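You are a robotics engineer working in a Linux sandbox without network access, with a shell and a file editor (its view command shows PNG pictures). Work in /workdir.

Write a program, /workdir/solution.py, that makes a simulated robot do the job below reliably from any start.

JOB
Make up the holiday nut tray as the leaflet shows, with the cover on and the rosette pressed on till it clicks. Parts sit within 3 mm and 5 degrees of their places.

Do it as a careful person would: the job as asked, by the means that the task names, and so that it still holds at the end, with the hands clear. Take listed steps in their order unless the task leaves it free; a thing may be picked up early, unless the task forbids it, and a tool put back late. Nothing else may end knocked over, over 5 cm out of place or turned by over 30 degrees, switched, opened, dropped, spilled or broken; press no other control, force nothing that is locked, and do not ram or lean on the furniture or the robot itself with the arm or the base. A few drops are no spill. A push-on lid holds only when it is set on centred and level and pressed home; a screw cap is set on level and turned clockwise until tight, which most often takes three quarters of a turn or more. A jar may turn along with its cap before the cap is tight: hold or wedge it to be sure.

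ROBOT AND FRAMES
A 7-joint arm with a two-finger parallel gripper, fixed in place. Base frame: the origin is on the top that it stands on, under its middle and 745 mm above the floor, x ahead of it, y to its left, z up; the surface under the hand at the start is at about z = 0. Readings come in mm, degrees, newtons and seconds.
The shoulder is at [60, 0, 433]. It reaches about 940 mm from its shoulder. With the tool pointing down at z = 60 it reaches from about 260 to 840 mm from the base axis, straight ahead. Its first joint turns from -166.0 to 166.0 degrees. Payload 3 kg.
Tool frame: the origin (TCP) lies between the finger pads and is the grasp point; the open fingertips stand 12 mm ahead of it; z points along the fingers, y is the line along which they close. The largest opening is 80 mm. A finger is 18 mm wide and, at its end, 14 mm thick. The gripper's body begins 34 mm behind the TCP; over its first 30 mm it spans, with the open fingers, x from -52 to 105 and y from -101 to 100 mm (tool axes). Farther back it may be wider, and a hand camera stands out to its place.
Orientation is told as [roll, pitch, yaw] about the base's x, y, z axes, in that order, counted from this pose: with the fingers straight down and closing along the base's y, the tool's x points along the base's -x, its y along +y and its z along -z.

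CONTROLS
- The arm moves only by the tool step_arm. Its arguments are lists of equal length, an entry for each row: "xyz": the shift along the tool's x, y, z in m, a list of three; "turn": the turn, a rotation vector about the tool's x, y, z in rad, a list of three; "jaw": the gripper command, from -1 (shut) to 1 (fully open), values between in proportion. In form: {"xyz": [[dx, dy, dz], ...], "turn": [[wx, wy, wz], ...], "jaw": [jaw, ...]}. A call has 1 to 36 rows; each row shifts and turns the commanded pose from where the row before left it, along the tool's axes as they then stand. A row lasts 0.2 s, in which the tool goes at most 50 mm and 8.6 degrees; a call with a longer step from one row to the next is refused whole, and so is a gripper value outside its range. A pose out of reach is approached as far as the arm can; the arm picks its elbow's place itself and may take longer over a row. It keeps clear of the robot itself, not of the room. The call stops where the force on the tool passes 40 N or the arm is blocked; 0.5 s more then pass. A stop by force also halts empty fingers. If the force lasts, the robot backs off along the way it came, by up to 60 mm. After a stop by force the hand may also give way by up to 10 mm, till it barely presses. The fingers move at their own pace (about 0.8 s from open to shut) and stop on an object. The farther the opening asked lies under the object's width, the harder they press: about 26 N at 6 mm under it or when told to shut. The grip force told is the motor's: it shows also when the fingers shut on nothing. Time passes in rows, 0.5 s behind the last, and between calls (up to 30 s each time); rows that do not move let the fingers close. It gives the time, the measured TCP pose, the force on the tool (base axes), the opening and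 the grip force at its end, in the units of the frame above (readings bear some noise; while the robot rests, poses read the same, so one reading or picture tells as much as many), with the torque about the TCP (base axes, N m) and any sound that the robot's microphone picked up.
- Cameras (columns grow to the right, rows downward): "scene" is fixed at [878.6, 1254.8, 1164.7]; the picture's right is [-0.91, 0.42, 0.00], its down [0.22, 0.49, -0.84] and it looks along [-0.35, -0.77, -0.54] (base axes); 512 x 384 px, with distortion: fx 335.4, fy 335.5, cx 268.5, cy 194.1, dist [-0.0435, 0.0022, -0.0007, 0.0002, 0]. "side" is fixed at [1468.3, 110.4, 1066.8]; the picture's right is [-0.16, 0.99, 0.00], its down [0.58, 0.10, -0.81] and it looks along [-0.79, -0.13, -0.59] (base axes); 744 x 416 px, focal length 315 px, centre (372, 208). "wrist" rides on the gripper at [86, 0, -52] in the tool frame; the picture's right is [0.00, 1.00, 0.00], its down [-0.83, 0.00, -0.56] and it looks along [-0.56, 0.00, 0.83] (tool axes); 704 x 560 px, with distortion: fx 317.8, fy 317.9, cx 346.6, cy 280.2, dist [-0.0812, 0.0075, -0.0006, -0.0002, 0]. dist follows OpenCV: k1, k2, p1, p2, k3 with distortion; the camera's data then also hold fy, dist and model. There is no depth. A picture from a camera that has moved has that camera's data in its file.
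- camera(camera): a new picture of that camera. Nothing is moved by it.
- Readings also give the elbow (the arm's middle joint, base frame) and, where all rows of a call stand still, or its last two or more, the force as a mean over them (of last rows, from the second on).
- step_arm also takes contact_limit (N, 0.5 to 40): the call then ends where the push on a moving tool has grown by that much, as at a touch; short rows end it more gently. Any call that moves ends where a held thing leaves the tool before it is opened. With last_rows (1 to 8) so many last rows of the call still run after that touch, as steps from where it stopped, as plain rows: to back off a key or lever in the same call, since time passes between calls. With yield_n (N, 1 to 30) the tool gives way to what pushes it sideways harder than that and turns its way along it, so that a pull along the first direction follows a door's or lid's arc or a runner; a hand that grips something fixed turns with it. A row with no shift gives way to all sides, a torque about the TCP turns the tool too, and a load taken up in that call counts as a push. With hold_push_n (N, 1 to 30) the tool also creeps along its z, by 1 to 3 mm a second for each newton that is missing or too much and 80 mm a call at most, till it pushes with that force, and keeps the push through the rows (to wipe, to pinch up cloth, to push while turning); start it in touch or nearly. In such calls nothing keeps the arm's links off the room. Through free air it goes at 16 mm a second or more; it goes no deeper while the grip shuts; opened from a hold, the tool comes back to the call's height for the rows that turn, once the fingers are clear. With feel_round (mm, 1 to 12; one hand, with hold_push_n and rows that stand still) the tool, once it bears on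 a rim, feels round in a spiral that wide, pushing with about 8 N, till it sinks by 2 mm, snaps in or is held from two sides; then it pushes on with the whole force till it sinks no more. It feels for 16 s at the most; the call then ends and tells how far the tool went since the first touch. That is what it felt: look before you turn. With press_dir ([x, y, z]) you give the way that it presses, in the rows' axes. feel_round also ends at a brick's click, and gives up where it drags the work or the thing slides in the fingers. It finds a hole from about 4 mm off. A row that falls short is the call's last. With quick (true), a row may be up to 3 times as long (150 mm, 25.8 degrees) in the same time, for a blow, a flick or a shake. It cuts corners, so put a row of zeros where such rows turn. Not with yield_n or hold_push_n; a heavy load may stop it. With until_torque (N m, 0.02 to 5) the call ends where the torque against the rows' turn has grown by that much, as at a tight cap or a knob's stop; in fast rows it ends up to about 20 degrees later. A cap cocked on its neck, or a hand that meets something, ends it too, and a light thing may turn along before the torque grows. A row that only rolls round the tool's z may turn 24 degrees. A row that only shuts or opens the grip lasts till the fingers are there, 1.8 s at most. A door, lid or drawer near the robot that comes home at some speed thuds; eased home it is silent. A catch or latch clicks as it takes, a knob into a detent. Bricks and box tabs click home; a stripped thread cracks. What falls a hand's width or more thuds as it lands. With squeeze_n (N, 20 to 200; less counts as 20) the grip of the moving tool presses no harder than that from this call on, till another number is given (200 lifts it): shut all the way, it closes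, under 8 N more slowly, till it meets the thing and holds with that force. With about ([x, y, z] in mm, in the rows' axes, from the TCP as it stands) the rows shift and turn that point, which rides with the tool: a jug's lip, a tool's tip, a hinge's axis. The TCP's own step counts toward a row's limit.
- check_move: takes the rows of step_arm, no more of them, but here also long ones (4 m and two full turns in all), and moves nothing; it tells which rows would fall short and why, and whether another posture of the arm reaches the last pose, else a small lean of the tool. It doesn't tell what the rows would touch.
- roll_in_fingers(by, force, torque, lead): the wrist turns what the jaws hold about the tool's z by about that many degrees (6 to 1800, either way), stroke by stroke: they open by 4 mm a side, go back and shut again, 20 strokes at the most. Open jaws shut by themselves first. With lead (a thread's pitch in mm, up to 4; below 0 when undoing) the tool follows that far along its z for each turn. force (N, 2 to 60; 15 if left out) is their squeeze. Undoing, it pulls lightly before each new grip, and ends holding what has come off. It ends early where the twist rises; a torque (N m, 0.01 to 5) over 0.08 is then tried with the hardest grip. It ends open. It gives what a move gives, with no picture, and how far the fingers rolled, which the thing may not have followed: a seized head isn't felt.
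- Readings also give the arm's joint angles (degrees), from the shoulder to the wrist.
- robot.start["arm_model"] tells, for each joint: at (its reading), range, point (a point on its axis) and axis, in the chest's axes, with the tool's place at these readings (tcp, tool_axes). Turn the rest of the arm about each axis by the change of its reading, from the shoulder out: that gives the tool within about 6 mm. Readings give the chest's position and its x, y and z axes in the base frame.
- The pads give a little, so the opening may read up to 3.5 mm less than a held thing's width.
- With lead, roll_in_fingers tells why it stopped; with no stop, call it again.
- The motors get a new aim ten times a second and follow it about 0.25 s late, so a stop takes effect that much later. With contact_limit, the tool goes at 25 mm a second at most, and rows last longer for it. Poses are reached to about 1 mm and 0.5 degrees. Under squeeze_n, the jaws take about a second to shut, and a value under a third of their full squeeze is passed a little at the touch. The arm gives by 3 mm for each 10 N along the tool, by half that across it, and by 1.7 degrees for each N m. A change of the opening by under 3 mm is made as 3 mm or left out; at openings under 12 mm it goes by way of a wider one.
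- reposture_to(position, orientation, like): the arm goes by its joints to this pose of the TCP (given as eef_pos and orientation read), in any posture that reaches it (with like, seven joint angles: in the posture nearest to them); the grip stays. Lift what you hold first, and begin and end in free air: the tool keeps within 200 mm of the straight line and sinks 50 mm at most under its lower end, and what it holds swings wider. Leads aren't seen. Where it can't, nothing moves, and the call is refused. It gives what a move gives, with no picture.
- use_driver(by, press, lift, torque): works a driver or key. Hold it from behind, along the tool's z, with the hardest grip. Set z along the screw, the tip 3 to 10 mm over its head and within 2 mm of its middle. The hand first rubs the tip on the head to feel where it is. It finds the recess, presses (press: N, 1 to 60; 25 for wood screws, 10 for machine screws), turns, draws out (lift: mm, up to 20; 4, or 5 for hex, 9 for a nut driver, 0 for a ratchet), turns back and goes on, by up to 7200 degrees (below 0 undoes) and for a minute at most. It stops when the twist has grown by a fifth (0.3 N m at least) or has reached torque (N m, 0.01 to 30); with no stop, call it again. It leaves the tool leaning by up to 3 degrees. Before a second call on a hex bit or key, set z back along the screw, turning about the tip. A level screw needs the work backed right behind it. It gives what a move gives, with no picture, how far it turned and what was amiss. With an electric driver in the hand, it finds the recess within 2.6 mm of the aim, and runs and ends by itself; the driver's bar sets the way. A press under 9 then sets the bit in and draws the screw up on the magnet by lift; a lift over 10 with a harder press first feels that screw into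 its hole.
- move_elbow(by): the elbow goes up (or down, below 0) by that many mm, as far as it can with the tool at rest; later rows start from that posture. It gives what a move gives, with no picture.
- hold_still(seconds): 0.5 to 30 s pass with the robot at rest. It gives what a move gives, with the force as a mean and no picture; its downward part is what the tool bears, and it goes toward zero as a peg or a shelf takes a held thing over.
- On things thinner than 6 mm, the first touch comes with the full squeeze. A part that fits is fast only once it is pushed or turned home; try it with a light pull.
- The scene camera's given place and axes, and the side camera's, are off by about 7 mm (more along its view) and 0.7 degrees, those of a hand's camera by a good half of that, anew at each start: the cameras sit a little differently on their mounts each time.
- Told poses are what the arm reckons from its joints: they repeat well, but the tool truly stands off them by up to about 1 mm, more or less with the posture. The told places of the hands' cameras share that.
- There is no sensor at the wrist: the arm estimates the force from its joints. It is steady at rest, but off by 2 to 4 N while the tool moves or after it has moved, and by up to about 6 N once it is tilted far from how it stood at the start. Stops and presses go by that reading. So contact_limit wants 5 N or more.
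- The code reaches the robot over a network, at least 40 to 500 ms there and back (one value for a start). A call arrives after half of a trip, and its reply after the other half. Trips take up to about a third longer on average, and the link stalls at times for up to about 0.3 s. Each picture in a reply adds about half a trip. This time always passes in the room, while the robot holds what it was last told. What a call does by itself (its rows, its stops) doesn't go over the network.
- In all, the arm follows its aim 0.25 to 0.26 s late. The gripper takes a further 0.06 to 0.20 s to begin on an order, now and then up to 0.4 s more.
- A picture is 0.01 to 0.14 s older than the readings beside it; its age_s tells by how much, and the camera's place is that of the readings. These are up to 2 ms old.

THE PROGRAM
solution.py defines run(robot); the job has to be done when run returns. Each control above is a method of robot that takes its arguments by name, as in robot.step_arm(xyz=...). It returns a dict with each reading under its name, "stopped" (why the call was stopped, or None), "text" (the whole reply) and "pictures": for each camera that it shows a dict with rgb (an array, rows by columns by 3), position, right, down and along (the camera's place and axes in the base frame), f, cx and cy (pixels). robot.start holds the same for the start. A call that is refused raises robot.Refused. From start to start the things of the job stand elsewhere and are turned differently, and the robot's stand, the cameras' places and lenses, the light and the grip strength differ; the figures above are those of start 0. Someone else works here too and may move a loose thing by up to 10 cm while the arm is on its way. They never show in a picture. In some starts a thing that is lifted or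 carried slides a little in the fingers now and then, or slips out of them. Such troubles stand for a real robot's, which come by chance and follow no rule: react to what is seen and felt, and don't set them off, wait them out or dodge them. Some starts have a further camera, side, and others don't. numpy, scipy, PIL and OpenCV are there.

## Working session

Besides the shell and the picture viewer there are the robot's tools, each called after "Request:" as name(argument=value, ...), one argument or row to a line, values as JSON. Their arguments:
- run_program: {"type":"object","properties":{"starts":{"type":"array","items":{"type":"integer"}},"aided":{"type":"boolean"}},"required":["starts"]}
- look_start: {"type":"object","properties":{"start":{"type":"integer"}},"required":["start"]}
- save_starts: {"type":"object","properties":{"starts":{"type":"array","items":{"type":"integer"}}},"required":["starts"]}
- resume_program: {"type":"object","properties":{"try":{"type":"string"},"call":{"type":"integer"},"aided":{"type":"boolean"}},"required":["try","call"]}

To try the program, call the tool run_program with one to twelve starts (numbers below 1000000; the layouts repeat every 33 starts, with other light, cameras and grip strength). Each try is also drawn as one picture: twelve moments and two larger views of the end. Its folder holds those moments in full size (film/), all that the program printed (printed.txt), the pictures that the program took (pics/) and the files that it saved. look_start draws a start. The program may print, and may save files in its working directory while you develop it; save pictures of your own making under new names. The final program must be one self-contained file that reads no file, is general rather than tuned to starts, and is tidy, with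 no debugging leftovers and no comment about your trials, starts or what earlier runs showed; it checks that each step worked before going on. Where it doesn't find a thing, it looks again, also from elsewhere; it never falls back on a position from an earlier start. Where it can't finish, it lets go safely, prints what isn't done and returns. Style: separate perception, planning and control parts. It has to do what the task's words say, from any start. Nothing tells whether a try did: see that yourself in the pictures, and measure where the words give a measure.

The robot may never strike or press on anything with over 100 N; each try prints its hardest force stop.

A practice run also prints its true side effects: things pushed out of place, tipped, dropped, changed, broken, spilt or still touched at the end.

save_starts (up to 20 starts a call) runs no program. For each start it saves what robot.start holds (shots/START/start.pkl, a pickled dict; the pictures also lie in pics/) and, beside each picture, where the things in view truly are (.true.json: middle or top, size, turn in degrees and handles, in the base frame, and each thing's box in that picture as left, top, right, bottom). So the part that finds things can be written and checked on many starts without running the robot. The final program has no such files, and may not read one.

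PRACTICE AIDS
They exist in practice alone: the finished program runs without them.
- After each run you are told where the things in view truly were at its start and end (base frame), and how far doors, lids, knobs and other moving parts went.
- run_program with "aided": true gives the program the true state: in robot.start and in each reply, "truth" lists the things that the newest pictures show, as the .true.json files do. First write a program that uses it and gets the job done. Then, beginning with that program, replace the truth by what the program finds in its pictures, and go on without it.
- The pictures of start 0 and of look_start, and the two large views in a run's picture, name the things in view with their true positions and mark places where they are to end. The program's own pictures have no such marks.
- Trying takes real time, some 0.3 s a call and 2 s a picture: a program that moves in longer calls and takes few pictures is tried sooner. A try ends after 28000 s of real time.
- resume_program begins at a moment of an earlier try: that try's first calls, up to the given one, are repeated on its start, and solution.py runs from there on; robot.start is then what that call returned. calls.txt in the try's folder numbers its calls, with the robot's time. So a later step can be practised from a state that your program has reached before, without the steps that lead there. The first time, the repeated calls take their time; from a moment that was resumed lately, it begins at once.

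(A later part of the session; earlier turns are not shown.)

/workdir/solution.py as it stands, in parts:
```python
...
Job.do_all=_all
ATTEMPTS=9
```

```bash
cd /workdir && cat src/30_planning.py
```

```text
# =============================================================================
# Planning
# =============================================================================

WRIST_RANGE = (-112.0, 202.0)       # tool yaw against the arm's direction that joint 7 allows
WRIST_REACH = 717.0                 # from the shoulder to the wrist's centre
UPPER_ARM, FOREARM, WRIST_OFFSET, FLANGE_TO_TCP = 326.6, 392.8, 88.0, 207.0
EASY_BEND = -12.0                   # of the tool against the line from elbow to wrist
RETREAT = 50.0                      # how far the hand draws back from a part that it let go
TOWING_OPENING = 16.0
NARROW_OPENING = 9.0                # for a divider that has come to stand close to something
PINCH_DEPTH = 4.0                   # how far the fingertips feel on beyond the middle of a flat divider
LANDING = 19.0                      # the least height of the TCP when it stands a part aside
PITCHES = range(-48, 81, 8)         # of the tool, for taking a fallen part and for letting it go
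CARRY_BOTTOM = 62.0                 # a carried part's foot passes over everything in the tray


class Linkage:
    """Gives the tool's pose for a posture, from the arm's model and its pose at the start."""

    def __init__(self, start, tool):
        model, self.at_start = start["arm_model"], tool
        chest = shift(*start["chest position"])
        chest[:3, :3] = np.transpose(start["chest axes"])
        self.joints = list(zip(model["at"], moved(chest, model["point"]), model["axis"] @ chest[:3, :3].T))

    def tool(self, posture):
        pose = np.eye(4)
        for angle, (at, point, axis) in zip(posture, self.joints):
            pose = pose @ shift(*point) @ turn(*((angle - at) * axis)) @ shift(*-point)
        return pose @ self.at_start


def leaflet_points(pose, width):
    return moved(pose, np.vstack([segment((-width / 2, y, 0), (width / 2, y, 0), 14)
                                  for y in np.arange(0, LEAFLET_SIZE[1] + 1, 15)]))


class Obstacles:
    """What the hand, and a part in it, have to keep clear of."""

    def __init__(self, scene, without=(), boards=False):
        groups = [(points, 3.0) for points in BASE_BLOCKS]
        if scene.leaflet is not None:
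            groups.append((leaflet_points(*scene.leaflet), 10.0))
        groups += [(rack_points(rack), 0.0) for rack in scene.racks]
        if boards and scene.midline is not None:
            groups += [(board_points(rack, scene.midline), 0.0) for rack in scene.racks]
        groups += [(part_points(part), 0.0) for part in scene.parts if part not in without]
        self.points = np.vstack([points for points, _ in groups])
        self.margins = np.concatenate([np.full(len(points), m) for points, m in groups])

    def clearance(self, pose, boxes):
        """The room left round these boxes of a body at this pose, up to 20 mm."""
        local = moved(inverse(pose), self.points)
        low, high = boxes[:, :, 0].min(axis=0) - 30, boxes[:, :, 1].max(axis=0) + 30
        near = np.all((local > low) & (local < high), axis=1)
        return (box_distance(boxes, local[near]) - self.margins[near]).min(initial=20.0)

    def hand_clearance(self, pose, opening):
        boxes = hand_boxes(opening)
        depths = np.abs(pose[2, :3]) @ np.diff(boxes[2:], axis=2)[..., 0].T / 2
        over_table = (moved(pose, boxes[2:].mean(axis=2))[:, 2] - depths).min() - BOARD_TOP
        return min(self.clearance(pose, boxes), over_table)

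    def way_clearance(self, poses, opening, part=None, hold=None):
        room = min(self.hand_clearance(pose, opening) for pose in poses)
        if part is not None:
            boxes = part_boxes(part)
            room = min([room] + [self.clearance(pose @ hold, boxes) for pose in poses])
        return room


def polar(pose):
    """A tool pose as radius, azimuth, height, yaw against the arm, pitch and roll."""
    offset = pose[:3, 3] - SHOULDER
    yaw, pitch, roll = tool_angles(pose)
    azimuth = heading(offset)
    return np.array([length(offset[:2]), azimuth, pose[2, 3],
                     wrapped(yaw - azimuth, np.mean(WRIST_RANGE) - 180), pitch, roll])


def from_polar(radius, azimuth, z, swivel, pitch=0.0, roll=0.0):
    x, y, _ = moved(turn(z=azimuth), [radius, 0, 0]) + SHOULDER
    return tool_pose((x, y, z), azimuth + swivel, pitch, roll)


def strain(pose):
    """How awkward a tool pose is for the arm: 0 at ease, infinite when out of reach.

    It takes the arm as upright. Close to the base the arm gets farther by leaning its elbow.
    """
    axis = pose[:3, 2]
    flange = pose[:3, 3] - FLANGE_TO_TCP * axis - SHOULDER
    outward = unit(flange * [1, 1, 0])
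    across = unit(outward - (outward @ axis) * axis)
    wrist = flange - WRIST_OFFSET * across
    stretch = max(100.0, length(wrist))
    swivel = wrapped(heading(-across @ pose[:3, :3]), np.mean(WRIST_RANGE) - 180)
    to_end = min(swivel - WRIST_RANGE[0], WRIST_RANGE[1] - swivel)
    if stretch > WRIST_REACH or to_end < 0:
        return np.inf
    at_wrist = np.arccos((FOREARM ** 2 + stretch ** 2 - UPPER_ARM ** 2) / (2 * FOREARM * stretch))
    bend = np.degrees(np.arctan2(-axis[2], axis @ outward) - at_wrist
                      - np.arctan2(-wrist[2], wrist @ outward))
    return (max(0, stretch - 690) + max(0, 235 - stretch) / 3 + max(0, 25 - to_end)
            + max(0, EASY_BEND - bend))


def arc(start, goal, rise=0.0, widen=0.0, lag=0.0):
    """A way round the robot's base, arched up and outward, with its turn early or late."""
    a, b = polar(start), polar(goal)
    span = np.abs(b - a)
    count = int(max(length(goal[:3, 3] - start[:3, 3]) / 22, span[3:].max() / 9,
                    (abs(rise) + abs(widen)) / 12)) + 2
    poses = []
    for share in np.linspace(0, 1, count + 1):
        point = a + share * (b - a)
        arch = np.sin(np.pi * share)
        point[0] += widen * arch
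        point[2] += rise * min(1.0, 2.5 * arch)
        point[3] -= lag * arch / np.pi * (b[3] - a[3])
        poses.append(from_polar(*point))
    return poses


def ways(start, goal, obstacles, opening, part=None, hold=None):
    """Ways from start to goal that touch nothing: direct ones first, awkward ones last."""
    needed = min(6.0, obstacles.way_clearance([start, goal], opening, part, hold) - 0.5)
    shapes = itertools.product((0, 25, 60, 120, 220), (0, 40, -40, 90), (0, 1, -1))
    bearable, awkward = max(strain(start), strain(goal)) + 3, []
    climb = 1 if part is None else 3       # a part is carried as low as it can be
    for rise, widen, lag in sorted(shapes, key=lambda s: climb * s[0] + 0.6 * abs(s[1]) + 15 * abs(s[2])):
        poses = arc(start, goal, rise, widen, lag)
        if all(obstacles.way_clearance([pose], opening, part, hold) >= needed for pose in poses):
            if max(map(strain, poses)) <= bearable:
                yield poses
            else:
                awkward.append(poses)
    yield from awkward


def unwinding_ways(linkage, joints, obstacles, opening):
    """Pairs of postures by which the joints lift the empty hand and then turn the arm upright.

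    With the upper arm upright and the wrist straight, the joints next to them turn
    against each other almost without moving the hand.
    """
    start = linkage.tool(joints)
    needed = min(20.0, obstacles.hand_clearance(start, opening)) - 2
    for aside, elbow in itertools.product((0, -15, 15, -35, 35), (125, 140, 110)):
        lifted = np.array([joints[0] + aside, 0, joints[2], elbow, joints[4], 0, joints[6]])
        upright = np.array([wrapped(lifted[0] + lifted[2]), 20, 0, 75, 0, 85,
                            np.clip(joints[4] + joints[6], -190, 100)])
        poses = [linkage.tool(posture) for ends in ((joints, lifted), (lifted, upright))
                 for posture in np.linspace(*ends, 20)]
        sinks = start[2, 3] - min(pose[2, 3] for pose in poses)
        if (max(abs(lifted[0]), abs(upright[0])) < 160 and sinks < 15
                and obstacles.way_clearance(poses, opening) >= needed):
            yield lifted, upright


def paced(poses, step, angle_step=7.5):
    """Rows along the poses, with steps of at most this size and gentle ends."""
    costs = [max(length(b[:3, 3] - a[:3, 3]) / step,
                 length(turn_vector(inverse(a) @ b)) / angle_step, 1e-6)
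             for a, b in zip(poses, poses[1:])]
    along = np.r_[0, np.cumsum(costs)]
    for count in itertools.count(1):
        rows = np.arange(count)
        speeds = np.minimum(1, 0.4 * (1 + np.minimum(rows, rows[::-1])))
        if speeds.sum() >= along[-1]:
            break
    marks = np.interp(np.cumsum(speeds) / speeds.sum() * along[-1], along, np.arange(len(poses)))
    indices = np.minimum(marks.astype(int), len(poses) - 2)
    return [blend(poses[i], poses[i + 1], mark - i) for i, mark in zip(indices, marks)]


def thinned(poses, count):
    return [poses[round(i)] for i in np.linspace(0, len(poses) - 1, min(count, len(poses) - 1) + 1)[1:]]


def survey_poses(further):
    """Poses high over the table that see all of it; a further survey takes other ones."""
    offset = 15 * further
    outer = [from_polar(520, azimuth - offset, 400, 0, 8) for azimuth in range(65, -86, -30)]
    inner = [from_polar(400, azimuth + offset, 400, 180, 10) for azimuth in range(-95, 86, 45)]
    return outer + inner


def view_poses(target, swivel, mount, distance, best_pitch):
    """Tool poses from which the camera sees the target, the best first."""
    yaw = heading(target - SHOULDER) + swivel
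    for farther, change in itertools.product((0, 60, 130), (0, -10, 12, -20, 24)):
        pose = tool_pose((0, 0, 0), yaw, best_pitch + change)
        spot = moved(pose @ mount @ turn(x=6), [0, 0, distance + farther])
        pose = shift(*(target - spot)) @ pose
        if strain(pose) < 5:
            yield pose


# For each kind of part: the openings to approach it with, the opening that lets it go, the least
# opening that still holds it, from how far back it is looked at, the squeeze (N) that it bears,
# and how often it is offered to its seat before it is gripped anew.
Handling = collections.namedtuple("Handling", "openings release least standoff squeeze tries")
HANDLING = {"divider": Handling((24, 16), 20, 1.0, 110, 30, 6),
            "fallen divider": Handling((44, 36, 29), 31, 15, 110, 30, 0),
            "cup": Handling((72, 62, 55), 56, 30, 85, 20, 2),
            "cover": Handling((46, 32), 40, 12, 90, 30, 2),
            "rosette": Handling((66, 54), 58, 30, 85, 28, 2)}

# A plan takes a part at the tool pose and lets it go at the release pose: in its seat, or aside.
Plan = collections.namedtuple("Plan", "cost part tool grip opening release aside")


def handling_of(part):
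    return HANDLING["fallen divider" if part.kind == "divider" and part.has_fallen else part.kind]


def alike(part, pose):
    """The poses in which the part looks the same as in this one."""
    return [pose @ turn(z=yaw) for yaw in range(0, 360, 10 if part.is_round else 180)]


def grips(part, seat):
    """Tool poses in the part's frame that hold it well, each with a cost."""
    def over(tips, x=0.0, yaw=0.0, pitch=0.0):
        angle = np.radians(abs(pitch))
        return tool_pose((x, 0, tips + FINGERTIP * np.cos(angle) + 9 * np.sin(angle)), yaw, pitch)

    if part.kind == "divider":
        in_sight = min(0.0, seat[0, 3] + 2 - DIVIDER_LENGTH[part.variety] / 2)      # one end shows
        return [(cost + 2 * abs(pitch), over(tips, x, 0, pitch)) for pitch in (0, 8, -8, 16) for cost, tips, x
                in ((0, 5, in_sight), (60, 10, in_sight), (100, 14, in_sight), (140, 10, 33),
                    (180, 17.5, in_sight))]
    if part.kind == "cover":
        return [(abs(pitch) + 8 * (yaw % 90 > 0), over(COVER_HEIGHT + 2.5, 0, yaw, pitch))
                for yaw in range(0, 180, 15) for pitch in (0, 10, -10, 20)]
    if part.kind == "cup":
        return [(abs(pitch) / 2, over(25, pitch=pitch)) for pitch in (0, 10, -10, 20, -20, 28, 35, 41)]
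    return [(abs(pitch), over(2, pitch=pitch)) for pitch in (0, 10, -10)]


def tips_height(tool, opening):
    return moved(tool, box_corners(hand_boxes(opening)[:2]))[:, 2].min()


def approach_cost(tool, opening, standoff, obstacles, least_room=1.0):
    """The cost of coming to a tool pose along the fingers and of leaving it upward."""
    poses = [tool, tool @ shift(z=-standoff), shift(z=55) @ tool]
    cost = max(strain(pose) for pose in poses)
    if cost < np.inf:
        poses += [tool @ shift(z=-18), tool @ shift(z=-45), shift(z=25) @ tool]
        room = obstacles.way_clearance(poses, opening)
        cost += np.inf if room < least_room else 4 * max(0, 8 - room)
    return cost


def swing(start, goal):
    """The cost of the wrist's turn between two tool poses."""
    return 0.04 * abs(polar(goal)[3] - polar(start)[3])


def placings(part, grip, seat, obstacles, least_room=1.0):
    """The poses in which the part can be let go in its seat with this grip, with their costs."""
    costed = [(approach_cost(pose @ grip, HANDLING[part.kind].release, RETREAT, obstacles, least_room), pose)
              for pose in alike(part, seat)]
    return [(cost, pose) for cost, pose in costed if cost < np.inf]


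def stance(part):
    """The pose in which the fingers are to take a part. A divider that leans in its slots is set upright."""
    if part.kind != "divider":
        return part.pose
    lengthwise, pivot = part.pose[:3, 0], HOLDER_HEIGHT / 2
    return (shift(*moved(part.pose, pivot * UP)) @ turn(z=heading(lengthwise))
            @ turn(y=np.degrees(np.arcsin(-lengthwise[2]))) @ shift(z=-pivot))


def pick_plans(scene, part, seat, hand, camera_seat):
    """Ways to take the part such that it can be put in its seat."""
    is_stray = part.kind == "divider" and not part.is_racked
    obstacles, handling = Obstacles(scene, [part], boards=is_stray), HANDLING[part.kind]
    support, plans = part_points(part)[:, 2].min(), []
    # The divider farther from the tray goes first: its rack has room to stand a fallen one up.
    bonus = length(part.middle - scene.tray.middle) if part.kind == "divider" else 0
    openings = handling.openings + (NARROW_OPENING,) * is_stray
    for grip_cost, grip in grips(part, camera_seat):
        picks = []
        for pose, opening in itertools.product(alike(part, stance(part)), openings):
            tool = pose @ grip
            if tips_height(tool, opening) > support + 1:
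                cost = approach_cost(tool, opening, handling.standoff, obstacles)
                picks += [(cost + handling.openings[0] - opening, tool, opening)] * int(cost < np.inf)
        releases = placings(part, grip, seat, obstacles) if picks else []
        releases = sorted(releases, key=lambda pair: pair[0])[:12]
        for cost, tool, opening in sorted(picks, key=lambda pick: pick[0])[:24 * bool(releases)]:
            onward, release = min(((c + swing(tool, pose @ grip), pose @ grip) for c, pose in releases),
                                  key=lambda pair: pair[0])
< truncated lines 300-324 >
... + LANDING * UP, yaw, pitch) for spot in spots]
        costs = [approach_cost(pose, HANDLING[part.kind].openings[0], RETREAT, obstacles) for pose in poses]
        if min(costs, default=np.inf) < np.inf:
            found.append((min(costs), polar(poses[np.argmin(costs)])[3], poses[np.argmin(costs)]))
    return found


def landings(poses, part, tool):
    """The landing poses for a part held by the tool at this pose, with their costs, the best first."""
    hold, surface, start = inverse(tool) @ part.pose, moved(inverse(tool), part_points(part)), polar(tool)[3]
    costed = [(cost + 2 * max(6, tilt(pose @ hold)) + 0.1 * abs(swivel - start), pose)
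              for cost, swivel, pose in poses]
    for cost, pose in sorted(costed, key=lambda pair: pair[0]):
        yield cost, shift(z=max(0, pose[2, 3] - LANDING - moved(pose, surface)[:, 2].min())) @ pose


def aside_plans(scene, part, hand):
    """Ways to take a round part however it lies, and stand it on a free spot.

    Let go nearly upright, it falls on its foot. One that lies on its head, or can be
    taken only by its ends, gets as far as its side and is taken again. A cover that
    fell on the tray goes back home, so that the cups can be seen to.
    """
    if part.kind == "cover" and part.has_fallen:
        return [plan._replace(aside=True) for plan in pick_plans(scene, part, part.home, hand, None)]
    if not part.is_round:
        return pinch_plans(scene, part, hand) if part.has_fallen else []
    poses = landing_poses(scene, part)
    obstacles, handling, plans = Obstacles(scene, [part]), HANDLING[part.kind], []
    floor = max(part_points(part)[:, 2].min() + 2, min(BOARD_TOP + 1.5, part.middle[2] - 4))
    heights = (0, 10) if part.kind == "cup" else (0,)
    for yaw, pitch, opening, higher in itertools.product(range(0, 360, 8), PITCHES, handling.openings,
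                                                         heights if poses else ()):
        tool = tool_pose(part.middle + higher * UP, yaw, pitch)
        slant = abs(tool[:3, 1] @ part.pose[:3, 2])
        by_ends = slant > 0.985 and part.kind == "cup"
        if not (by_ends or slant < (0.15 if part.kind == "cup" else 0.3)):
            continue
        rise = max(0, floor - tips_height(tool, opening))
        tool = shift(z=rise) @ tool
        cost = approach_cost(tool, opening, handling.standoff, obstacles) + 0.2 * abs(pitch)
        cost += handling.openings[0] - opening + 2 * higher + 4 * rise + (0 if by_ends else 100 * slant)
        if cost < np.inf:
            onward, release = next(landings(poses, part, tool))
            plans.append(Plan(cost + onward + swing(hand, tool), part, tool, inverse(part.pose) @ tool,
                              opening, release, True))
    return plans


def leaning_poses(scene, divider, hold):
    """Ways to stand up a divider that is held by its edges, with their costs, the best first.

    Let go with its top edge on an empty rack, its foot drops to the board. Fingers that
    close on it between the holders then push it upright. Each way is the pose of the tool
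    for letting go, that for closing, and the pose in which the divider then stands.
    """
    obstacles, found = Obstacles(scene, [divider]), []
    for rack, along in itertools.product(scene.racks, (0, -28, 28)):
        rack = rack if (rack[:3, 3] - scene.tray.middle) @ rack[:3, 1] > 0 else rack @ turn(z=180)
        beside = rack @ shift(along, HOLDER_HALF[1])
        lying = beside @ shift(0, DIVIDER_HEIGHT - 6, HOLDER_HEIGHT + 1.5) @ turn(x=90)
        release = min((pose @ inverse(hold) for pose in alike(divider, lying)), key=lambda pose: pose[2, 2])
        standing, x = beside @ shift(y=DIVIDER_THICKNESS / 2), (inverse(beside) @ release)[0, 3]
        closing = min((standing @ tool_pose((x, 0, FINGERTIP + 2), yaw) for yaw in (0, 180)),
                      key=lambda pose: -pose[:3, 0] @ release[:3, 0])
        if abs(along + x) < HOLDER_OFFSET - HOLDER_HALF[0] - 12 \
                and obstacles.clearance(shift(z=3) @ release @ hold, part_boxes(divider)) > 1:
            cost = sum(approach_cost(pose, HANDLING["fallen divider"].release, RETREAT, obstacles)
                       for pose in (release, closing))
            cost += abs(along) / 10 + length(rack[:3, 3] - divider.middle) / 50
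            found += [(cost, release, closing, standing)] * int(cost < np.inf)
    return sorted(found, key=lambda way: way[0])


def pinches(pose, obstacles):
    """Ways for the fingers to get to the edges of a divider that lies at this pose.

    Each is a cost, the tool's pose and the opening.
    """
    handling, lengthwise, across = HANDLING["fallen divider"], pose[:3, 0], pose[:3, 2]
    slope, roll = np.degrees(np.arcsin([-lengthwise[2], across[2]]))
    roll *= np.sign(np.cross(lengthwise, across)[2])
    frame = shift(*moved(pose, DIVIDER_HEIGHT / 2 * UP)) @ turn(z=heading(lengthwise)) @ turn(y=slope)
    for x, yaw in itertools.product(range(-60, 61, 10), (0, 180)):
        picks = []
        for lean, opening in itertools.product((np.clip(roll, -20, 20), 0), handling.openings):
            tool = frame @ turn(x=lean) @ tool_pose((x, 0, FINGERTIP + 0.5), yaw)
            cost = approach_cost(tool, opening, handling.standoff, obstacles)
            picks.append((cost + (abs(lean - roll) + abs(x)) / 4 + handling.openings[0] - opening,
                          tool, opening))
        best = min(picks, key=lambda pick: pick[0])
        if best[0] < np.inf:
            yield best


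def pinch_plans(scene, divider, hand):
    """Ways to take a fallen divider by its edges and bring it to a rack."""
    plans = []
    for cost, tool, opening in pinches(divider.pose, Obstacles(scene, [divider], boards=True)):
        deepest = inverse(tool @ shift(z=PINCH_DEPTH)) @ divider.pose
        for onward, release, _, _ in leaning_poses(scene, divider, deepest)[:1]:
            cost += onward + swing(hand, tool) + swing(tool, release)
            plans.append(Plan(cost, divider, tool, inverse(divider.pose) @ tool, opening, release, True))
    return plans


def drags(scene, divider, obstacles):
    """Shifts along a divider, or along the racks beside it, that bring it out into the open, the best first.

    It may fall over on the way, so there has to be room to pinch it by its edges.
    """
    lengthwise, boxes, found = levelled(divider.pose)[:3, 0], part_boxes(divider), []
    along = next((rack[:3, 0] for rack in scene.racks if abs(rack[:3, 0] @ lengthwise) > 0.99), lengthwise)
    flat = flat_pose(divider.middle, heading(lengthwise), max(0, part_points(divider)[:, 2].min()))
    least_room = min(0.0, obstacles.clearance(divider.pose, boxes)) - 2
    for side in (1, -1):
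        for pull in np.outer(range(20, 241, 20), side * along):
            if obstacles.clearance(shift(*pull) @ divider.pose, boxes) < least_room:
                break
            cost = min((cost for cost, _, _ in pinches(shift(*pull) @ flat, obstacles)), default=np.inf)
            found += [(cost + length(pull) / 8, pull)] * int(cost < np.inf)
    return [pull for _, pull in sorted(found, key=lambda pair: pair[0])]


def dragging_plans(scene, divider):
    """Ways to drag a divider under the shut fingertips, the best first.

    Each is the tool pose at which they touch it, and the shift from there. Where the
    hand cannot go all the way with it, it goes half of the way.
    """
    obstacles, reach = Obstacles(scene, [divider], boards=True), DIVIDER_LENGTH[divider.variety] / 2 - 18
    lengthwise, across = divider.pose[:3, 0], levelled(divider.pose)[:3, 1]
    over_top = FINGERTIP + DIVIDER_THICKNESS / 2 + DIVIDER_HEIGHT / 2 * abs(divider.pose[2, 2])

    def costed(x, y, yaw, pull):
        spot = divider.middle + x * lengthwise + y * across + over_top * UP
        touch = tool_pose(spot, heading(lengthwise) + yaw)
        way = [shift(*(share * pull)) @ touch for share in np.linspace(0, 1, 5)]
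        cost = max(approach_cost(pose, 0, RETREAT, obstacles, -2) + 4 * strain(pose) for pose in way)
        return cost + 3 * abs(y) - x * lengthwise @ unit(pull) / 5, touch

    for whole, share in itertools.product(drags(scene, divider, obstacles)[:2], (1, 0.5)):
        options = [min((costed(x, y, yaw, share * whole) for y in (0, 3, -3, 7, -7)
                        for yaw in range(0, 360, 90)), key=lambda option: option[0])
                   for x in np.linspace(-reach, reach, 7)]
        for cost, touch in sorted(options, key=lambda option: option[0]):
            if cost < np.inf:
                yield touch, share * whole


def doubts(plans, refused):
    """What each plan costs more because the arm could not take this tool pose."""
    tools = np.array([plan.tool for plan in plans])
    distance = length(tools[:, :3, 3] - refused[:3, 3])
    cosine = ((tools[:, :3, :3] * refused[:3, :3]).sum(axis=(1, 2)) - 1) / 2
    angle = np.degrees(np.arccos(np.clip(cosine, -1, 1)))
    return np.where((distance < 10) & (angle < 7.5), np.inf, 10 * (distance < 40) * ramp(angle, 45, 0))


def rehearsal(hand, plan):
    """Poses along all of a plan, for the arm to check."""
    before = plan.tool @ shift(z=-HANDLING[plan.part.kind].standoff)
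    lifted, over = shift(z=55) @ plan.tool, shift(z=55) @ plan.release
    return [*thinned(arc(hand, before), 12), plan.tool, lifted, *thinned(arc(lifted, over), 14),
            plan.release]


def raised(part, tool, hold, bottom):
    """The tool pose, raised till the lowest point of the held part is at this height."""
    lowest = moved(tool @ hold, box_corners(part_boxes(part)))[:, 2].min()
    return shift(z=max(0.0, bottom - lowest)) @ tool


def lifting_way(part, tool, hold, opening, obstacles):
    """The way up with a part just gripped: a little, then out from under an overhang, then the rest."""
    low = shift(z=7) @ tool
    top = raised(part, low, hold, CARRY_BOTTOM)
    upright = levelled(top @ hold, CARRY_BOTTOM) @ inverse(hold)
    if part.kind == "cup" and 4 < tilt(part.pose) < 25 and strain(upright) <= strain(top) \
            and obstacles.way_clearance([upright], opening, part, hold) > 6:
        top = upright
    needed = min(5.0, obstacles.way_clearance([low], opening, part, hold)) - 1
    outward = unit((part.middle - SHOULDER) * [1, 1, 0])
    if not part.is_round:
        outward = max((levelled(part.pose) @ turn(z=yaw) for yaw in range(0, 360, 90)),
                      key=lambda pose: pose[:3, 0] @ outward)[:3, 0]
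    for distance in range(0, 131, 10):
        aside = shift(*(distance * outward))
        poses = [blend(low, aside @ low, share) for share in (0.3, 0.6, 1)]
        poses += [aside @ blend(low, top, share) for share in np.linspace(0.2, 1, 5)]
        if obstacles.way_clearance(poses, opening, part, hold) >= needed:
            return [low, aside @ low, aside @ top] if distance else [low, top]
    return [low, top]


HOVER = {"divider": 48, "cup": 48, "cover": 48, "rosette": 22}    # heights over the seat


def entry_way(part, attempt):
    """Poses of a part, in the frame of its seat, that lead from just above it down into it.

    A divider has little play along its length. One end goes into its slot first and is
    slid against the slot's back; that puts the other end over its own slot. Further
    attempts aim a little to either side.
    """
    if part.kind == "divider":
        side, leaning = (0, 1.3, -1.3)[attempt % 3], turn(y=3.5)
        return [shift(-1, side, 34) @ leaning, shift(-1, side, 19) @ leaning,
                shift(1.6, side, 19) @ leaning, shift(1, side, 13), shift(z=7), shift(z=-4)]
    if part.kind == "rosette":
        return [shift(z=11), shift(z=-3), np.eye(4)]
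    return [shift(z=28 if part.kind == "cup" else 27), shift(z=5), shift(z=-4)]


def wiggled(start, goal, early, late):
    """Rows between two tool poses, which swing a divider across its slots for a share of the way."""
    rows = np.arange(1, 31)
    shares = np.interp(rows, [0, 3, 27, 30], [0, early, late, 1])
    swings = 1.3 * np.sin(np.pi / 4 * np.clip(rows - 3, 0, 24))
    return [blend(start, goal, share) @ turn(z=swing) for share, swing in zip(shares, swings)]


def levelling_poses(scene, divider, hold, hand):
    """Tool poses that stand the held divider along the top of a wall of the tray, the best first."""
    walls, obstacles = np.add(TRAY_INSIDE, TRAY_OUTSIDE) / 2, Obstacles(scene, [divider])
    poses = [pose @ inverse(hold) for quarter in range(4) for pose in alike(
        divider, scene.tray.pose @ turn(z=90 * quarter) @ shift(0, walls[1 - quarter % 2], TRAY_TOP))]
    costs = [approach_cost(pose, 0, RETREAT, obstacles) + 3 * swing(hand, pose) for pose in poses]
    return [poses[i] for i in np.argsort(costs) if costs[i] < np.inf]


def cover_room(scene, tray_pose):
    """The room that the robot's base and the leaflet leave the cover over a tray at this pose."""
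    obstacles, boxes = Obstacles(scene, scene.parts), part_boxes(Part("cover", "", tray_pose))
    return min(obstacles.clearance(tray_pose @ shift(z=z), boxes) for z in (TRAY_FLOOR, CARRY_BOTTOM))


def crowding(scene, tray_pose):
    """How badly a tray at this pose stands: in the cover's way, or close to the robot."""
    nearness = max(0, 290 - length((tray_pose[:3, 3] - SHOULDER)[:2]))
    return 10 * max(0, 12 - cover_room(scene, tray_pose)) + nearness


def towing_plans(scene, farthest):
    """Ways to draw the tray, by the inside of a wall, to where it has more room.

    Each is the tool pose at which the fingers touch the wall, and the shift from there.
    """
    tray, now = scene.tray, crowding(scene, scene.tray.pose)
    loose = np.vstack([part_points(part) for part in scene.parts if part is not tray and not part.placed])
    slab = np.array([((-TRAY_SLAB[0], TRAY_SLAB[0]), (-TRAY_SLAB[1], TRAY_SLAB[1]), (0, TRAY_TOP))])

    def room(pose):
        return min(40.0, box_distance(slab, moved(inverse(pose), loose)).min())

    options, distances = [], range(10, farthest + 1, 10)
    for quarter, slant, distance in itertools.product(range(4), range(-16, 17, 4), distances):
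        frame, wall = tray.pose @ turn(z=90 * quarter), TRAY_INSIDE[quarter % 2]
        pull = distance * (frame @ turn(z=slant))[:3, 0]
        after = shift(*pull) @ tray.pose
        gain = now - crowding(scene, after) - 0.3 * distance - 0.2 * abs(slant)
        if gain > 10 and room(after) > room(tray.pose) - 1:
            spot = (wall - 9, wall * np.tan(np.radians(slant)), TRAY_TOP - 2)
            options += [(gain, frame @ tool_pose(spot, yaw), pull) for yaw in (0, 180)]
    before, beyond = Obstacles(scene), Obstacles(scene, [tray, *(p for p in scene.parts if p.placed)])
    for _, touch, pull in sorted(options, key=lambda option: -option[0]):
        if approach_cost(shift(*(-8 * unit(pull))) @ touch, TOWING_OPENING, 80, before) \
                + approach_cost(shift(*pull) @ touch, TOWING_OPENING, RETREAT, beyond) < 60:
            yield touch, pull
```

```bash
cd /workdir && sed -n 294,356p src/50_job.py && sed -i 's/^ATTEMPTS=9/ATTEMPTS=14/' dev/drop3.txt && ./mk && cat dev/drop3.txt >> solution.py && python3 -c "import solution"
```

```text
        if self.taken is None and part.kind != "rosette" and tilt(part.pose) < 3 and part.pose[2, 3] < 11:
            self.scene.free_spots.append(part.pose[:3, 3])
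        self.held = self.taken = part
        self.lift(plan)
        return not plan.aside and short < 3

    def lift(self, plan):
        """Lifts the part just gripped. It is let go again if something else comes up with it."""
        part, gripped, idle = self.held, self.arm.aim, self.arm.load
        way = lifting_way(part, gripped, self.hold, self.arm.gap, Obstacles(self.scene, [part]))
        self.came_by = [pose @ self.hold for pose in [gripped, *way]]
        if part.home is None:
            part.home = levelled(self.came_by[-1], part.pose[2, 3])
        elif part.kind == "cover" and plan.aside:
            self.came_by = [shift(z=z) @ plan.release @ self.hold for z in (0, 55)]
        for pose in way:
            arrived = self.straight(pose, 12)
            if pose is way[0] and self.arm.load > max(OVERWEIGHT, idle + 3):
                self.straight(gripped, 2)
                self.release(plan.opening)
                self.failed_grips.append(plan.tool)
                raise Setback(f"the {part} is stuck to something")
            if not arrived:
                raise Setback(f"the {part} did not come up freely")

    def drag_out(self, part):
        """Drags a stray divider to where the fingers have room beside it. True if it was touched."""
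        if part.kind != "divider" or part.is_racked:
            return False
        self.unwind(30)
        self.arm.opening, touches = 0, 0
        for touch, pull in dragging_plans(self.scene, part):
            before, after = touch @ shift(z=-RETREAT), shift(*pull) @ touch
            if self.arm.reaches([*thinned(arc(self.arm.aim, before), 12), touch, after]) \
                    and self.travel(before):
                touches += 1
                if self.drag(part, touch, pull) or touches == 3:
                    break
        return touches > 0

    def drag(self, part, touch, pull):
        """Feels down to a part and draws it along. False if the fingertips met something higher up."""
        if self.straight(touch @ shift(z=-8), 3, contact_limit=7):
            self.straight(touch @ shift(z=8), 1.2, contact_limit=6)
        is_on_it = (self.arm.pose - touch)[2, 3] < 4
        if is_on_it:
            start = self.arm.aim @ shift(z=DRAGGING_DEPTH)
            self.move([start] + paced([start, shift(*pull) @ start], 5), contact_limit=16)
            part.pose = shift(*(self.arm.pose - start)[:2, 3]) @ part.pose
        self.rise()
        return is_on_it

    def stand_aside(self):
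        """Lets the held part go on a free spot, from where it is taken again."""
        part = self.held
        if part.kind == "divider" and part.has_fallen:
            return self.stand_up()
        options = landings(landing_poses(self.scene, part), part, self.arm.pose) if part.is_round else []
        for _, release in itertools.islice(options, 8):
            if self.travel(shift(z=55) @ release) and self.arm.reaches([release]):
                break
        else:
            return self.put_back()
2732 lines
```

Request:
run_program(
  starts=[27,39,13,17],
  aided=true,
)

```text
start 27: the program ran to its end; ended at 716 s after 348 calls; force stops 1, the hardest at 40 N; side effects: none; picture: runs/052_start27/film.png
truly, at the start (base frame, mm): marble tray middle [435.0, 55.0, 18.0], turned -136.0 degrees; long divider middle [605.0, 159.0, 19.0], turned -45.0 degrees; short divider middle [381.0, -115.0, 19.0], turned -45.0 degrees; long divider middle [578.0, 132.0, 19.0], turned -45.0 degrees; short divider middle [354.0, -142.0, 19.0], turned -45.0 degrees; hazelnut cup middle [711.0, 265.0, 27.0], turned -135.0 degrees; chickpea cup middle [651.0, 328.0, 27.0], turned 30.0 degrees; pistachio cup middle [715.0, 148.0, 27.0], turned -135.0 degrees; raisin cup middle [595.0, 268.0, 27.0], turned -135.0 degrees; turkish delight cup middle [851.0, 277.0, 27.0], turned -151.0 degrees; raisin cup middle [760.0, 200.0, 27.0], turned -9.0 degrees; pistachio cup middle [781.0, 308.0, 27.0], turned 145.0 degrees; chickpea cup middle [644.0, 204.0, 27.0], turned 31.0 degrees; hazelnut cup middle [485.0, 431.0, 19.0], turned 81.0 degrees; tray cover middle [223.0, -223.0, 42.0], turned -135.0 degrees; rosette middle [268.0, -29.0, 19.0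], turned -135.0 degrees
truly, at the end (base frame, mm): marble tray middle [434.0, 55.0, 18.0], turned -135.0 degrees; long divider middle [454.0, 35.0, 25.0], turned -135.0 degrees; short divider middle [411.0, 32.0, 25.0], turned 135.0 degrees; long divider middle [414.0, 75.0, 25.0], turned 45.0 degrees; short divider middle [457.0, 77.0, 25.0], turned -45.0 degrees; hazelnut cup middle [709.0, 262.0, 27.0], turned -135.0 degrees; chickpea cup middle [649.0, 325.0, 27.0], turned 30.0 degrees; pistachio cup middle [712.0, 146.0, 27.0], turned -135.0 degrees; raisin cup middle [592.0, 266.0, 27.0], turned -135.0 degrees; turkish delight cup middle [849.0, 275.0, 27.0], turned -151.0 degrees; raisin cup middle [758.0, 198.0, 27.0], turned -9.0 degrees; pistachio cup middle [779.0, 305.0, 27.0], turned 145.0 degrees; chickpea cup middle [642.0, 202.0, 27.0], turned 31.0 degrees; hazelnut cup middle [485.0, 431.0, 19.0], turned 81.0 degrees; tray cover middle [223.0, -224.0, 42.0], turned -135.0 degrees; rosette middle [268.0, -29.0, 19.0], turned -135.0 degrees
146s Setback: the long divider slipped out of the fingers.
178s Setback: no way was found to take the long divider.
226s Setback: no way was found to take the long divider.
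280s Setback: no way was found to take the long divider.
397s Setback: the short divider slipped out of the fingers.
440s Setback: no way was found to take the short divider.
500s Setback: no way was found to take the short divider.
540s Setback: no way was found to take the short divider.
606s Setback: no way was found to take the short divider.
716s Not done: red cup, blue cup, green cup, white cup, purple cup, white cup, green cup, blue cup, red cup, cover, rosette.
JUDGE BAD worst 469.7 red cup 277.0, blue cup 251.5, green cup 333.6, white cup 200.5, purple cup 469.7, white cup 327.1, green cup 273.2, blue cup 270.3, red cup 404.9, cover 349.9, rosette 197.4
calls 347 pics 56 cpu 116

start 39: the program ran to its end; ended at 804 s after 410 calls; force stops 0; side effects: none; picture: runs/052_start39/film.png
truly, at the start (base frame, mm): marble tray middle [468.0, 10.0, 18.0], turned -133.0 degrees; long divider middle [605.0, 158.0, 19.0], turned -45.0 degrees; short divider middle [381.0, -115.0, 19.0], turned -45.0 degrees; long divider middle [578.0, 132.0, 19.0], turned -45.0 degrees; short divider middle [354.0, -142.0, 19.0], turned -45.0 degrees; hazelnut cup middle [711.0, 264.0, 27.0], turned -135.0 degrees; chickpea cup middle [578.0, 451.0, 19.0], turned -67.0 degrees; pistachio cup middle [745.0, 112.0, 27.0], turned -101.0 degrees; raisin cup middle [595.0, 268.0, 27.0], turned -135.0 degrees; turkish delight cup middle [734.0, 397.0, 27.0], turned -21.0 degrees; raisin cup middle [771.0, 204.0, 27.0], turned -135.0 degrees; pistachio cup middle [778.0, 314.0, 27.0], turned -144.0 degrees; chickpea cup middle [676.0, 197.0, 27.0], turned 23.0 degrees; hazelnut cup middle [634.0, 354.0, 27.0], turned -131.0 degrees; tray cover middle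 [223.0, -223.0, 42.0], turned -135.0 degrees; rosette middle [268.0, -29.0, 19.0], turned -135.0 degrees
truly, at the end (base frame, mm): marble tray middle [468.0, 12.0, 18.0], turned -134.0 degrees; long divider middle [488.0, -7.0, 25.0], turned 46.0 degrees; short divider middle [273.0, 32.0, 2.0], turned -45.0 degrees; long divider middle [447.0, 32.0, 25.0], turned 46.0 degrees; short divider middle [490.0, 36.0, 25.0], turned -44.0 degrees; hazelnut cup middle [712.0, 265.0, 27.0], turned -135.0 degrees; chickpea cup middle [578.0, 451.0, 19.0], turned -67.0 degrees; pistachio cup middle [745.0, 112.0, 27.0], turned -101.0 degrees; raisin cup middle [595.0, 268.0, 27.0], turned -135.0 degrees; turkish delight cup middle [734.0, 398.0, 27.0], turned -21.0 degrees; raisin cup middle [772.0, 205.0, 27.0], turned -135.0 degrees; pistachio cup middle [778.0, 314.0, 27.0], turned -144.0 degrees; chickpea cup middle [676.0, 197.0, 27.0], turned 23.0 degrees; hazelnut cup middle [634.0, 354.0, 27.0], turned -131.0 degrees; tray cover middle [164.0, -180.0, 42.0], turned -129.0 degrees; rosette middle [187.0, 18.0, 19.0], turned -129.0 degrees
125s Setback: the long divider slipped out of the fingers.
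251s Setback: the short divider slipped out of the fingers.
293s Setback: no way was found to take the short divider.
343s Setback: no way was found to take the short divider.
422s Setback: no way was found to take the short divider.
482s Setback: no way was found to take the short divider.
508s Setback: the fingers met something on the way to the short divider.
536s Setback: the fingers met something on the way to the short divider.
588s Setback: no way was found to take the short divider.
607s Setback: the fingers met something on the way to the short divider.
635s Setback: the fingers met something on the way to the short divider.
660s Setback: the fingers met something on the way to the short divider.
686s Setback: the fingers met something on the way to the short divider.
747s Setback: no way was found to take the short divider.
796s Setback: no way was found to take the short divider.
802s Stopping: the short divider could not be put in its place.
804s Not done: short divider, red cup, blue cup, green cup, white cup, purple cup, white cup, green cup, blue cup, red cup, cover, rosette.
JUDGE BAD worst 468.8 short divider 64.6, red cup 293.2, blue cup 279.9, green cup 336.4, white cup 225.7, purple cup 468.8, white cup 347.4, green cup 274.0, blue cup 288.4, red cup 419.4, cover 359.6, rosette 288.7
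calls 409 pics 61 cpu 162

start 13: the program ran to its end; ended at 476 s after 233 calls; force stops 0; side effects: none; picture: runs/052_start13/film.png
truly, at the start (base frame, mm): marble tray middle [471.0, 17.0, 18.0], turned -135.0 degrees; long divider middle [605.0, 159.0, 19.0], turned -45.0 degrees; short divider middle [381.0, -115.0, 19.0], turned -45.0 degrees; long divider middle [578.0, 132.0, 19.0], turned -45.0 degrees; short divider middle [354.0, -142.0, 19.0], turned -45.0 degrees; hazelnut cup middle [691.0, 293.0, 27.0], turned -127.0 degrees; chickpea cup middle [699.0, 399.0, 27.0], turned -37.0 degrees; pistachio cup middle [715.0, 148.0, 27.0], turned -135.0 degrees; raisin cup middle [595.0, 268.0, 27.0], turned -135.0 degrees; turkish delight cup middle [837.0, 293.0, 27.0], turned -37.0 degrees; raisin cup middle [803.0, 224.0, 27.0], turned 144.0 degrees; pistachio cup middle [764.0, 339.0, 27.0], turned 60.0 degrees; chickpea cup middle [643.0, 211.0, 27.0], turned 177.0 degrees; hazelnut cup middle [523.0, 396.0, 19.0], turned 128.0 degrees; tray cover middle [223.0, -223.0, 42.0], turned -135.0 degrees; rosette middle [268.0, -29.0, 19.0], turned -135.0 degrees
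truly, at the end (base frame, mm): marble tray middle [471.0, 17.0, 18.0], turned -135.0 degrees; long divider middle [491.0, -3.0, 25.0], turned -135.0 degrees; short divider middle [449.0, -6.0, 25.0], turned -45.0 degrees; long divider middle [450.0, 38.0, 25.0], turned 45.0 degrees; short divider middle [493.0, 40.0, 25.0], turned -45.0 degrees; hazelnut cup middle [692.0, 293.0, 27.0], turned -127.0 degrees; chickpea cup middle [699.0, 399.0, 27.0], turned -37.0 degrees; pistachio cup middle [715.0, 148.0, 27.0], turned -135.0 degrees; raisin cup middle [595.0, 268.0, 27.0], turned -135.0 degrees; turkish delight cup middle [837.0, 293.0, 27.0], turned -37.0 degrees; raisin cup middle [803.0, 225.0, 27.0], turned 144.0 degrees; pistachio cup middle [764.0, 339.0, 27.0], turned 60.0 degrees; chickpea cup middle [644.0, 211.0, 27.0], turned 177.0 degrees; hazelnut cup middle [523.0, 396.0, 19.0], turned 128.0 degrees; tray cover middle [224.0, -223.0, 42.0], turned -135.0 degrees; rosette middle [268.0, -29.0, 19.0], turned -135.0 degrees
151s Setback: the long divider slipped out of the fingers.
285s Setback: the short divider slipped out of the fingers.
329s Setback: no way was found to take the short divider.
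381s Setback: no way was found to take the short divider.
407s Setback: the fingers met something on the way to the short divider.
475s Not done: red cup, blue cup, green cup, white cup, purple cup, white cup, green cup, blue cup, red cup, cover, rosette.
JUDGE BAD worst 458.4 red cup 303.1, blue cup 269.3, green cup 330.0, white cup 220.4, purple cup 458.4, white cup 341.2, green cup 243.4, blue cup 263.0, red cup 408.1, cover 344.4, rosette 218.4
calls 232 pics 41 cpu 53

start 17: the program ran to its end; ended at 646 s after 332 calls; force stops 0; side effects: none; picture: runs/052_start17/film.png
truly, at the start (base frame, mm): marble tray middle [438.0, 51.0, 18.0], turned -56.0 degrees; long divider middle [605.0, 159.0, 19.0], turned -45.0 degrees; short divider middle [381.0, -115.0, 19.0], turned -45.0 degrees; long divider middle [578.0, 132.0, 19.0], turned -45.0 degrees; short divider middle [354.0, -142.0, 19.0], turned -45.0 degrees; hazelnut cup middle [711.0, 265.0, 27.0], turned -135.0 degrees; chickpea cup middle [684.0, 359.0, 27.0], turned 56.0 degrees; pistachio cup middle [690.0, 139.0, 27.0], turned 50.0 degrees; raisin cup middle [544.0, 300.0, 25.0], turned 89.0 degrees; turkish delight cup middle [846.0, 289.0, 27.0], turned -75.0 degrees; raisin cup middle [746.0, 189.0, 27.0], turned 30.0 degrees; pistachio cup middle [779.0, 338.0, 27.0], turned -109.0 degrees; chickpea cup middle [614.0, 229.0, 27.0], turned 112.0 degrees; hazelnut cup middle [475.0, 467.0, 19.0], turned 76.0 degrees; tray cover middle [223.0, -223.0, 42.0], turned -135.0 degrees; rosette middle [246.0, 8.0, 14.0], turned -14.0 degrees
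truly, at the end (base frame, mm): marble tray middle [432.0, 64.0, 18.0], turned -61.0 degrees; long divider middle [458.0, 78.0, 25.0], turned -61.0 degrees; short divider middle [356.0, -41.0, 11.0], turned -47.0 degrees; long divider middle [407.0, 50.0, 25.0], turned -61.0 degrees; short divider middle [417.0, 92.0, 25.0], turned 29.0 degrees; hazelnut cup middle [711.0, 265.0, 27.0], turned -135.0 degrees; chickpea cup middle [684.0, 359.0, 27.0], turned 56.0 degrees; pistachio cup middle [690.0, 139.0, 27.0], turned 50.0 degrees; raisin cup middle [544.0, 300.0, 25.0], turned 89.0 degrees; turkish delight cup middle [846.0, 289.0, 27.0], turned -75.0 degrees; raisin cup middle [746.0, 189.0, 27.0], turned 30.0 degrees; pistachio cup middle [779.0, 338.0, 27.0], turned -109.0 degrees; chickpea cup middle [614.0, 229.0, 27.0], turned 112.0 degrees; hazelnut cup middle [475.0, 467.0, 19.0], turned 76.0 degrees; tray cover middle [224.0, -223.0, 42.0], turned -135.0 degrees; rosette middle [246.0, 9.0, 14.0], turned -13.0 degrees
152s Setback: the long divider slipped out of the fingers.
290s Setback: the short divider slipped out of the fingers.
331s Setback: no way was found to take the short divider.
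380s Setback: no way was found to take the short divider.
404s Setback: the fingers met something on the way to the short divider.
420s Setback: the fingers met something on the way to the short divider.
433s Setback: the fingers met something on the way to the short divider.
453s Setback: the fingers met something on the way to the short divider.
466s Setback: the fingers met something on the way to the short divider.
513s Setback: the fingers met something on the way to the short divider.
562s Setback: no way was found to take the short divider.
578s Setback: the fingers met something on the way to the short divider.
595s Setback: the fingers met something on the way to the short divider.
622s Setback: the fingers met something on the way to the short divider.
639s Setback: the fingers met something on the way to the short divider.
641s Stopping: the short divider could not be put in its place.
645s Not done: short divider, red cup, blue cup, green cup, white cup, purple cup, white cup, green cup, blue cup, red cup, cover, rosette.
JUDGE BAD worst 471.2 short divider 63.8, red cup 285.5, blue cup 190.7, green cup 205.2, white cup 230.1, purple cup 471.2, white cup 303.1, green cup 342.1, blue cup 301.5, red cup 412.0, cover 354.5, rosette 206.5
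calls 331 pics 55 cpu 83
```

```bash
cd /workdir && ls runs/052_start39 && W=170 ./ev 052_start39 280 620 | head -150
```

```text
calls.txt
events.txt
film
film.png
log.pkl
pics
printed.txt
solution.py
 292.9 #177 recognise short divider True 3 [403.2,-90.5,10.5] err[-1.8,-0.5,0.5] tilt 28.8/37 dyaw -0.1
 292.9 #177 PRINT Setback: no way was found to take the short divider.
 313.4 #183 stop row 15: contact [421,-106.8,28.5] F [-2.1,-2.2,-1.3] gap 0.0
 329.0 #186 DRAG True [277.5,36.4,10.5]
 334.4 #190 check 14 short (row 11: the arm would meet the robot's body; short by 6.0 mm and 2.0 degrees; another posture of the arm reaches the last pose)
 343.1 #196 recognise short divider True 3 [394.2,-99.3,-0.9] err[-6.8,-5.3,-2.9] tilt 16.5/90 dyaw -0.6
 343.1 #196 PRINT Setback: no way was found to take the short divider.
 350.9 #199 POSTURE True [129,0,-113,125,25,0,-20] [119,0,-103,125,24,1,-18]
 354.6 #200 POSTURE True [16,20,0,75,0,85,6] [17,20,-1,75,0,85,6]
 373.5 #205 stop row 14: contact [426.3,-131.4,20.3] F [-2.1,1,-0.1] gap 0.0
 388.4 #208 DRAG True [266.3,26,-0.9]
 393.7 #212 check 14 short (row 9: the arm would meet the robot's body; short by 8.0 mm and 3.0 degrees; another posture of the arm reaches the last pose)
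 393.7 #213 check 14 short (row 10: the arm would meet the robot's body; short by 19.0 mm and 4.0 degrees; another posture of the arm reaches the last pose)
 393.7 #214 check 14 short (row 8: the arm would meet the robot's body; short by 7.0 mm and 3.0 degrees; another posture of the arm reaches the last pose)
 393.7 #214 NOWAY [288,8,194,179,-8,0] -> [233,32,324,66,36,0] [126,17,-107,169,37,30,-205]
 397.0 #216 POSTURE True [126,0,-107,125,37,0,-205] [117,0,-98,125,37,0,-205]
 400.6 #217 POSTURE True [19,20,0,75,0,85,-168] [20,20,-1,75,0,85,-168]
 408.2 #223 recognise short divider False 3 [266.3,26,-0.9] err[-134.7,119,-2.9] tilt 16.5/90 dyaw -0.6
 421.7 #229 recognise short divider True 5 [399.9,-92.7,5.4] err[-1.1,0.3,3.4] tilt 72.9/90 dyaw 0.1
 421.7 #229 PRINT Setback: no way was found to take the short divider.
 432.9 #232 POSTURE True [13,0,-26,125,-8,0,-147] [14,0,-27,125,-8,1,-147]
 435.7 #233 POSTURE True [-13,20,0,75,0,85,-154] [-13,20,0,75,0,85,-154]
 454.0 #238 stop row 15: contact [399.3,-94.5,15.2] F [-1.2,-0.3,0] gap 0.0
 467.9 #240 DRAG True [294.1,12.9,5.4]
 482.2 #249 recognise short divider True 3 [313.6,-9.3,1.5] err[-1.4,0.7,-0.5] tilt 90.0/90 dyaw -0.1
 482.2 #249 PRINT Setback: no way was found to take the short divider.
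 489.3 #252 POSTURE True [110,0,-99,125,35,0,-27] [111,0,-99,125,34,0,-26]
 492.9 #253 POSTURE True [12,20,0,75,0,85,8] [12,20,0,75,0,85,8]
 492.9 #254 ASIDE tilt90->90 short divider cost87 [214,9,14,-54,0,0] -> [560,12,26,123,0,0] 44
 499.1 #257 fit short divider q0.92 [0.97,0.93,0.87] shown1.00 moved [1.5,0.3,0.3,0,0,0.4] err[-0.1,-0.1,-0.8] tilt 90.0/90 dyaw -0.1
 499.1 #257 fit rosette q0.00 [0] shown1.00 moved [0,0,0.8,-0.1,0.8,0] err[80.3,-46.2,0] tilt 0.0/0
 499.1 #257 recognise rosette True 1 [187.4,18.9,19.7] err[0.4,0.9,0.7] tilt 2.0/0
 499.1 #258 ASIDE tilt90->90 short divider cost91 [215,9,14,-54,0,0] -> [560,12,26,123,0,0] 44
 501.5 #260 stop row 24: contact [271.8,32.9,19.9] F [-2.3,0.1,1.4] gap 43.9
 508.5 #261 PRINT Setback: the fingers met something on the way to the short divider.
 513.1 #264 POSTURE True [-88,0,126,125,103,0,-18] [-82,0,120,125,102,0,-18]
 517.3 #265 POSTURE True [38,20,0,75,0,85,85] [37,20,1,75,0,85,84]
 517.3 #266 ASIDE tilt90->90 short divider cost99 [215,9,14,126,0,0] -> [560,12,26,-57,0,0] 44
 526.6 #269 fit short divider q0.93 [0.94,0,0.93] shown0.59 moved [-0.8,-0.9,-0.6,0,0,0.4] err[-1.1,0.1,0.1] tilt 90.0/90 dyaw -0.1
 526.6 #270 ASIDE tilt90->90 short divider cost88 [214,9,15,126,-1,0] -> [560,12,26,-57,0,0] 44
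 528.9 #272 stop row 25: contact [272,33.1,20.4] F [-2.1,0.2,-1.3] gap 43.9
 536.0 #273 PRINT Setback: the fingers met something on the way to the short divider.
 540.7 #276 POSTURE True [116,0,-67,125,105,0,-189] [111,0,-62,125,103,0,-187]
 544.0 #277 POSTURE True [49,20,0,75,0,85,-84] [47,20,2,75,0,85,-84]
 566.6 #282 stop row 9: contact [365.5,-58.8,15.5] F [-1,-1.7,0.7] gap 0.0
 575.0 #284 DRAG True [272,31.8,2.1]
 588.1 #293 recognise short divider True 3 [273.4,30.7,1.5] err[-0.6,0.7,-0.5] tilt 90.0/90 dyaw -0.4
 588.1 #293 PRINT Setback: no way was found to take the short divider.
 593.4 #295 ASIDE tilt90->90 short divider cost44 [210,10,14,-56,0,0] -> [549,14,26,121,0,0] 44
 597.8 #298 fit short divider q0.93 [0.97,0.93,0.9] shown0.93 moved [0.7,-0.4,0.1,0,0,0.2] err[-0.1,0.3,-0.1] tilt 90.0/90 dyaw -0.4
 597.8 #299 ASIDE tilt90->90 short divider cost41 [210,10,14,-56,0,0] -> [549,14,26,121,0,0] 44
 600.5 #301 stop row 23: contact [266.7,36.9,20.3] F [-0.1,-0.2,0] gap 43.9
 607.2 #302 PRINT Setback: the fingers met something on the way to the short divider.
 611.9 #305 POSTURE True [-71,0,117,125,105,0,-12] [-66,0,112,125,104,0,-11]
 615.9 #306 POSTURE True [46,20,0,75,0,85,93] [46,20,0,75,0,85,93]
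 615.9 #307 ASIDE tilt90->90 short divider cost50 [210,10,14,124,0,0] -> [549,14,26,-59,0,0] 44
```

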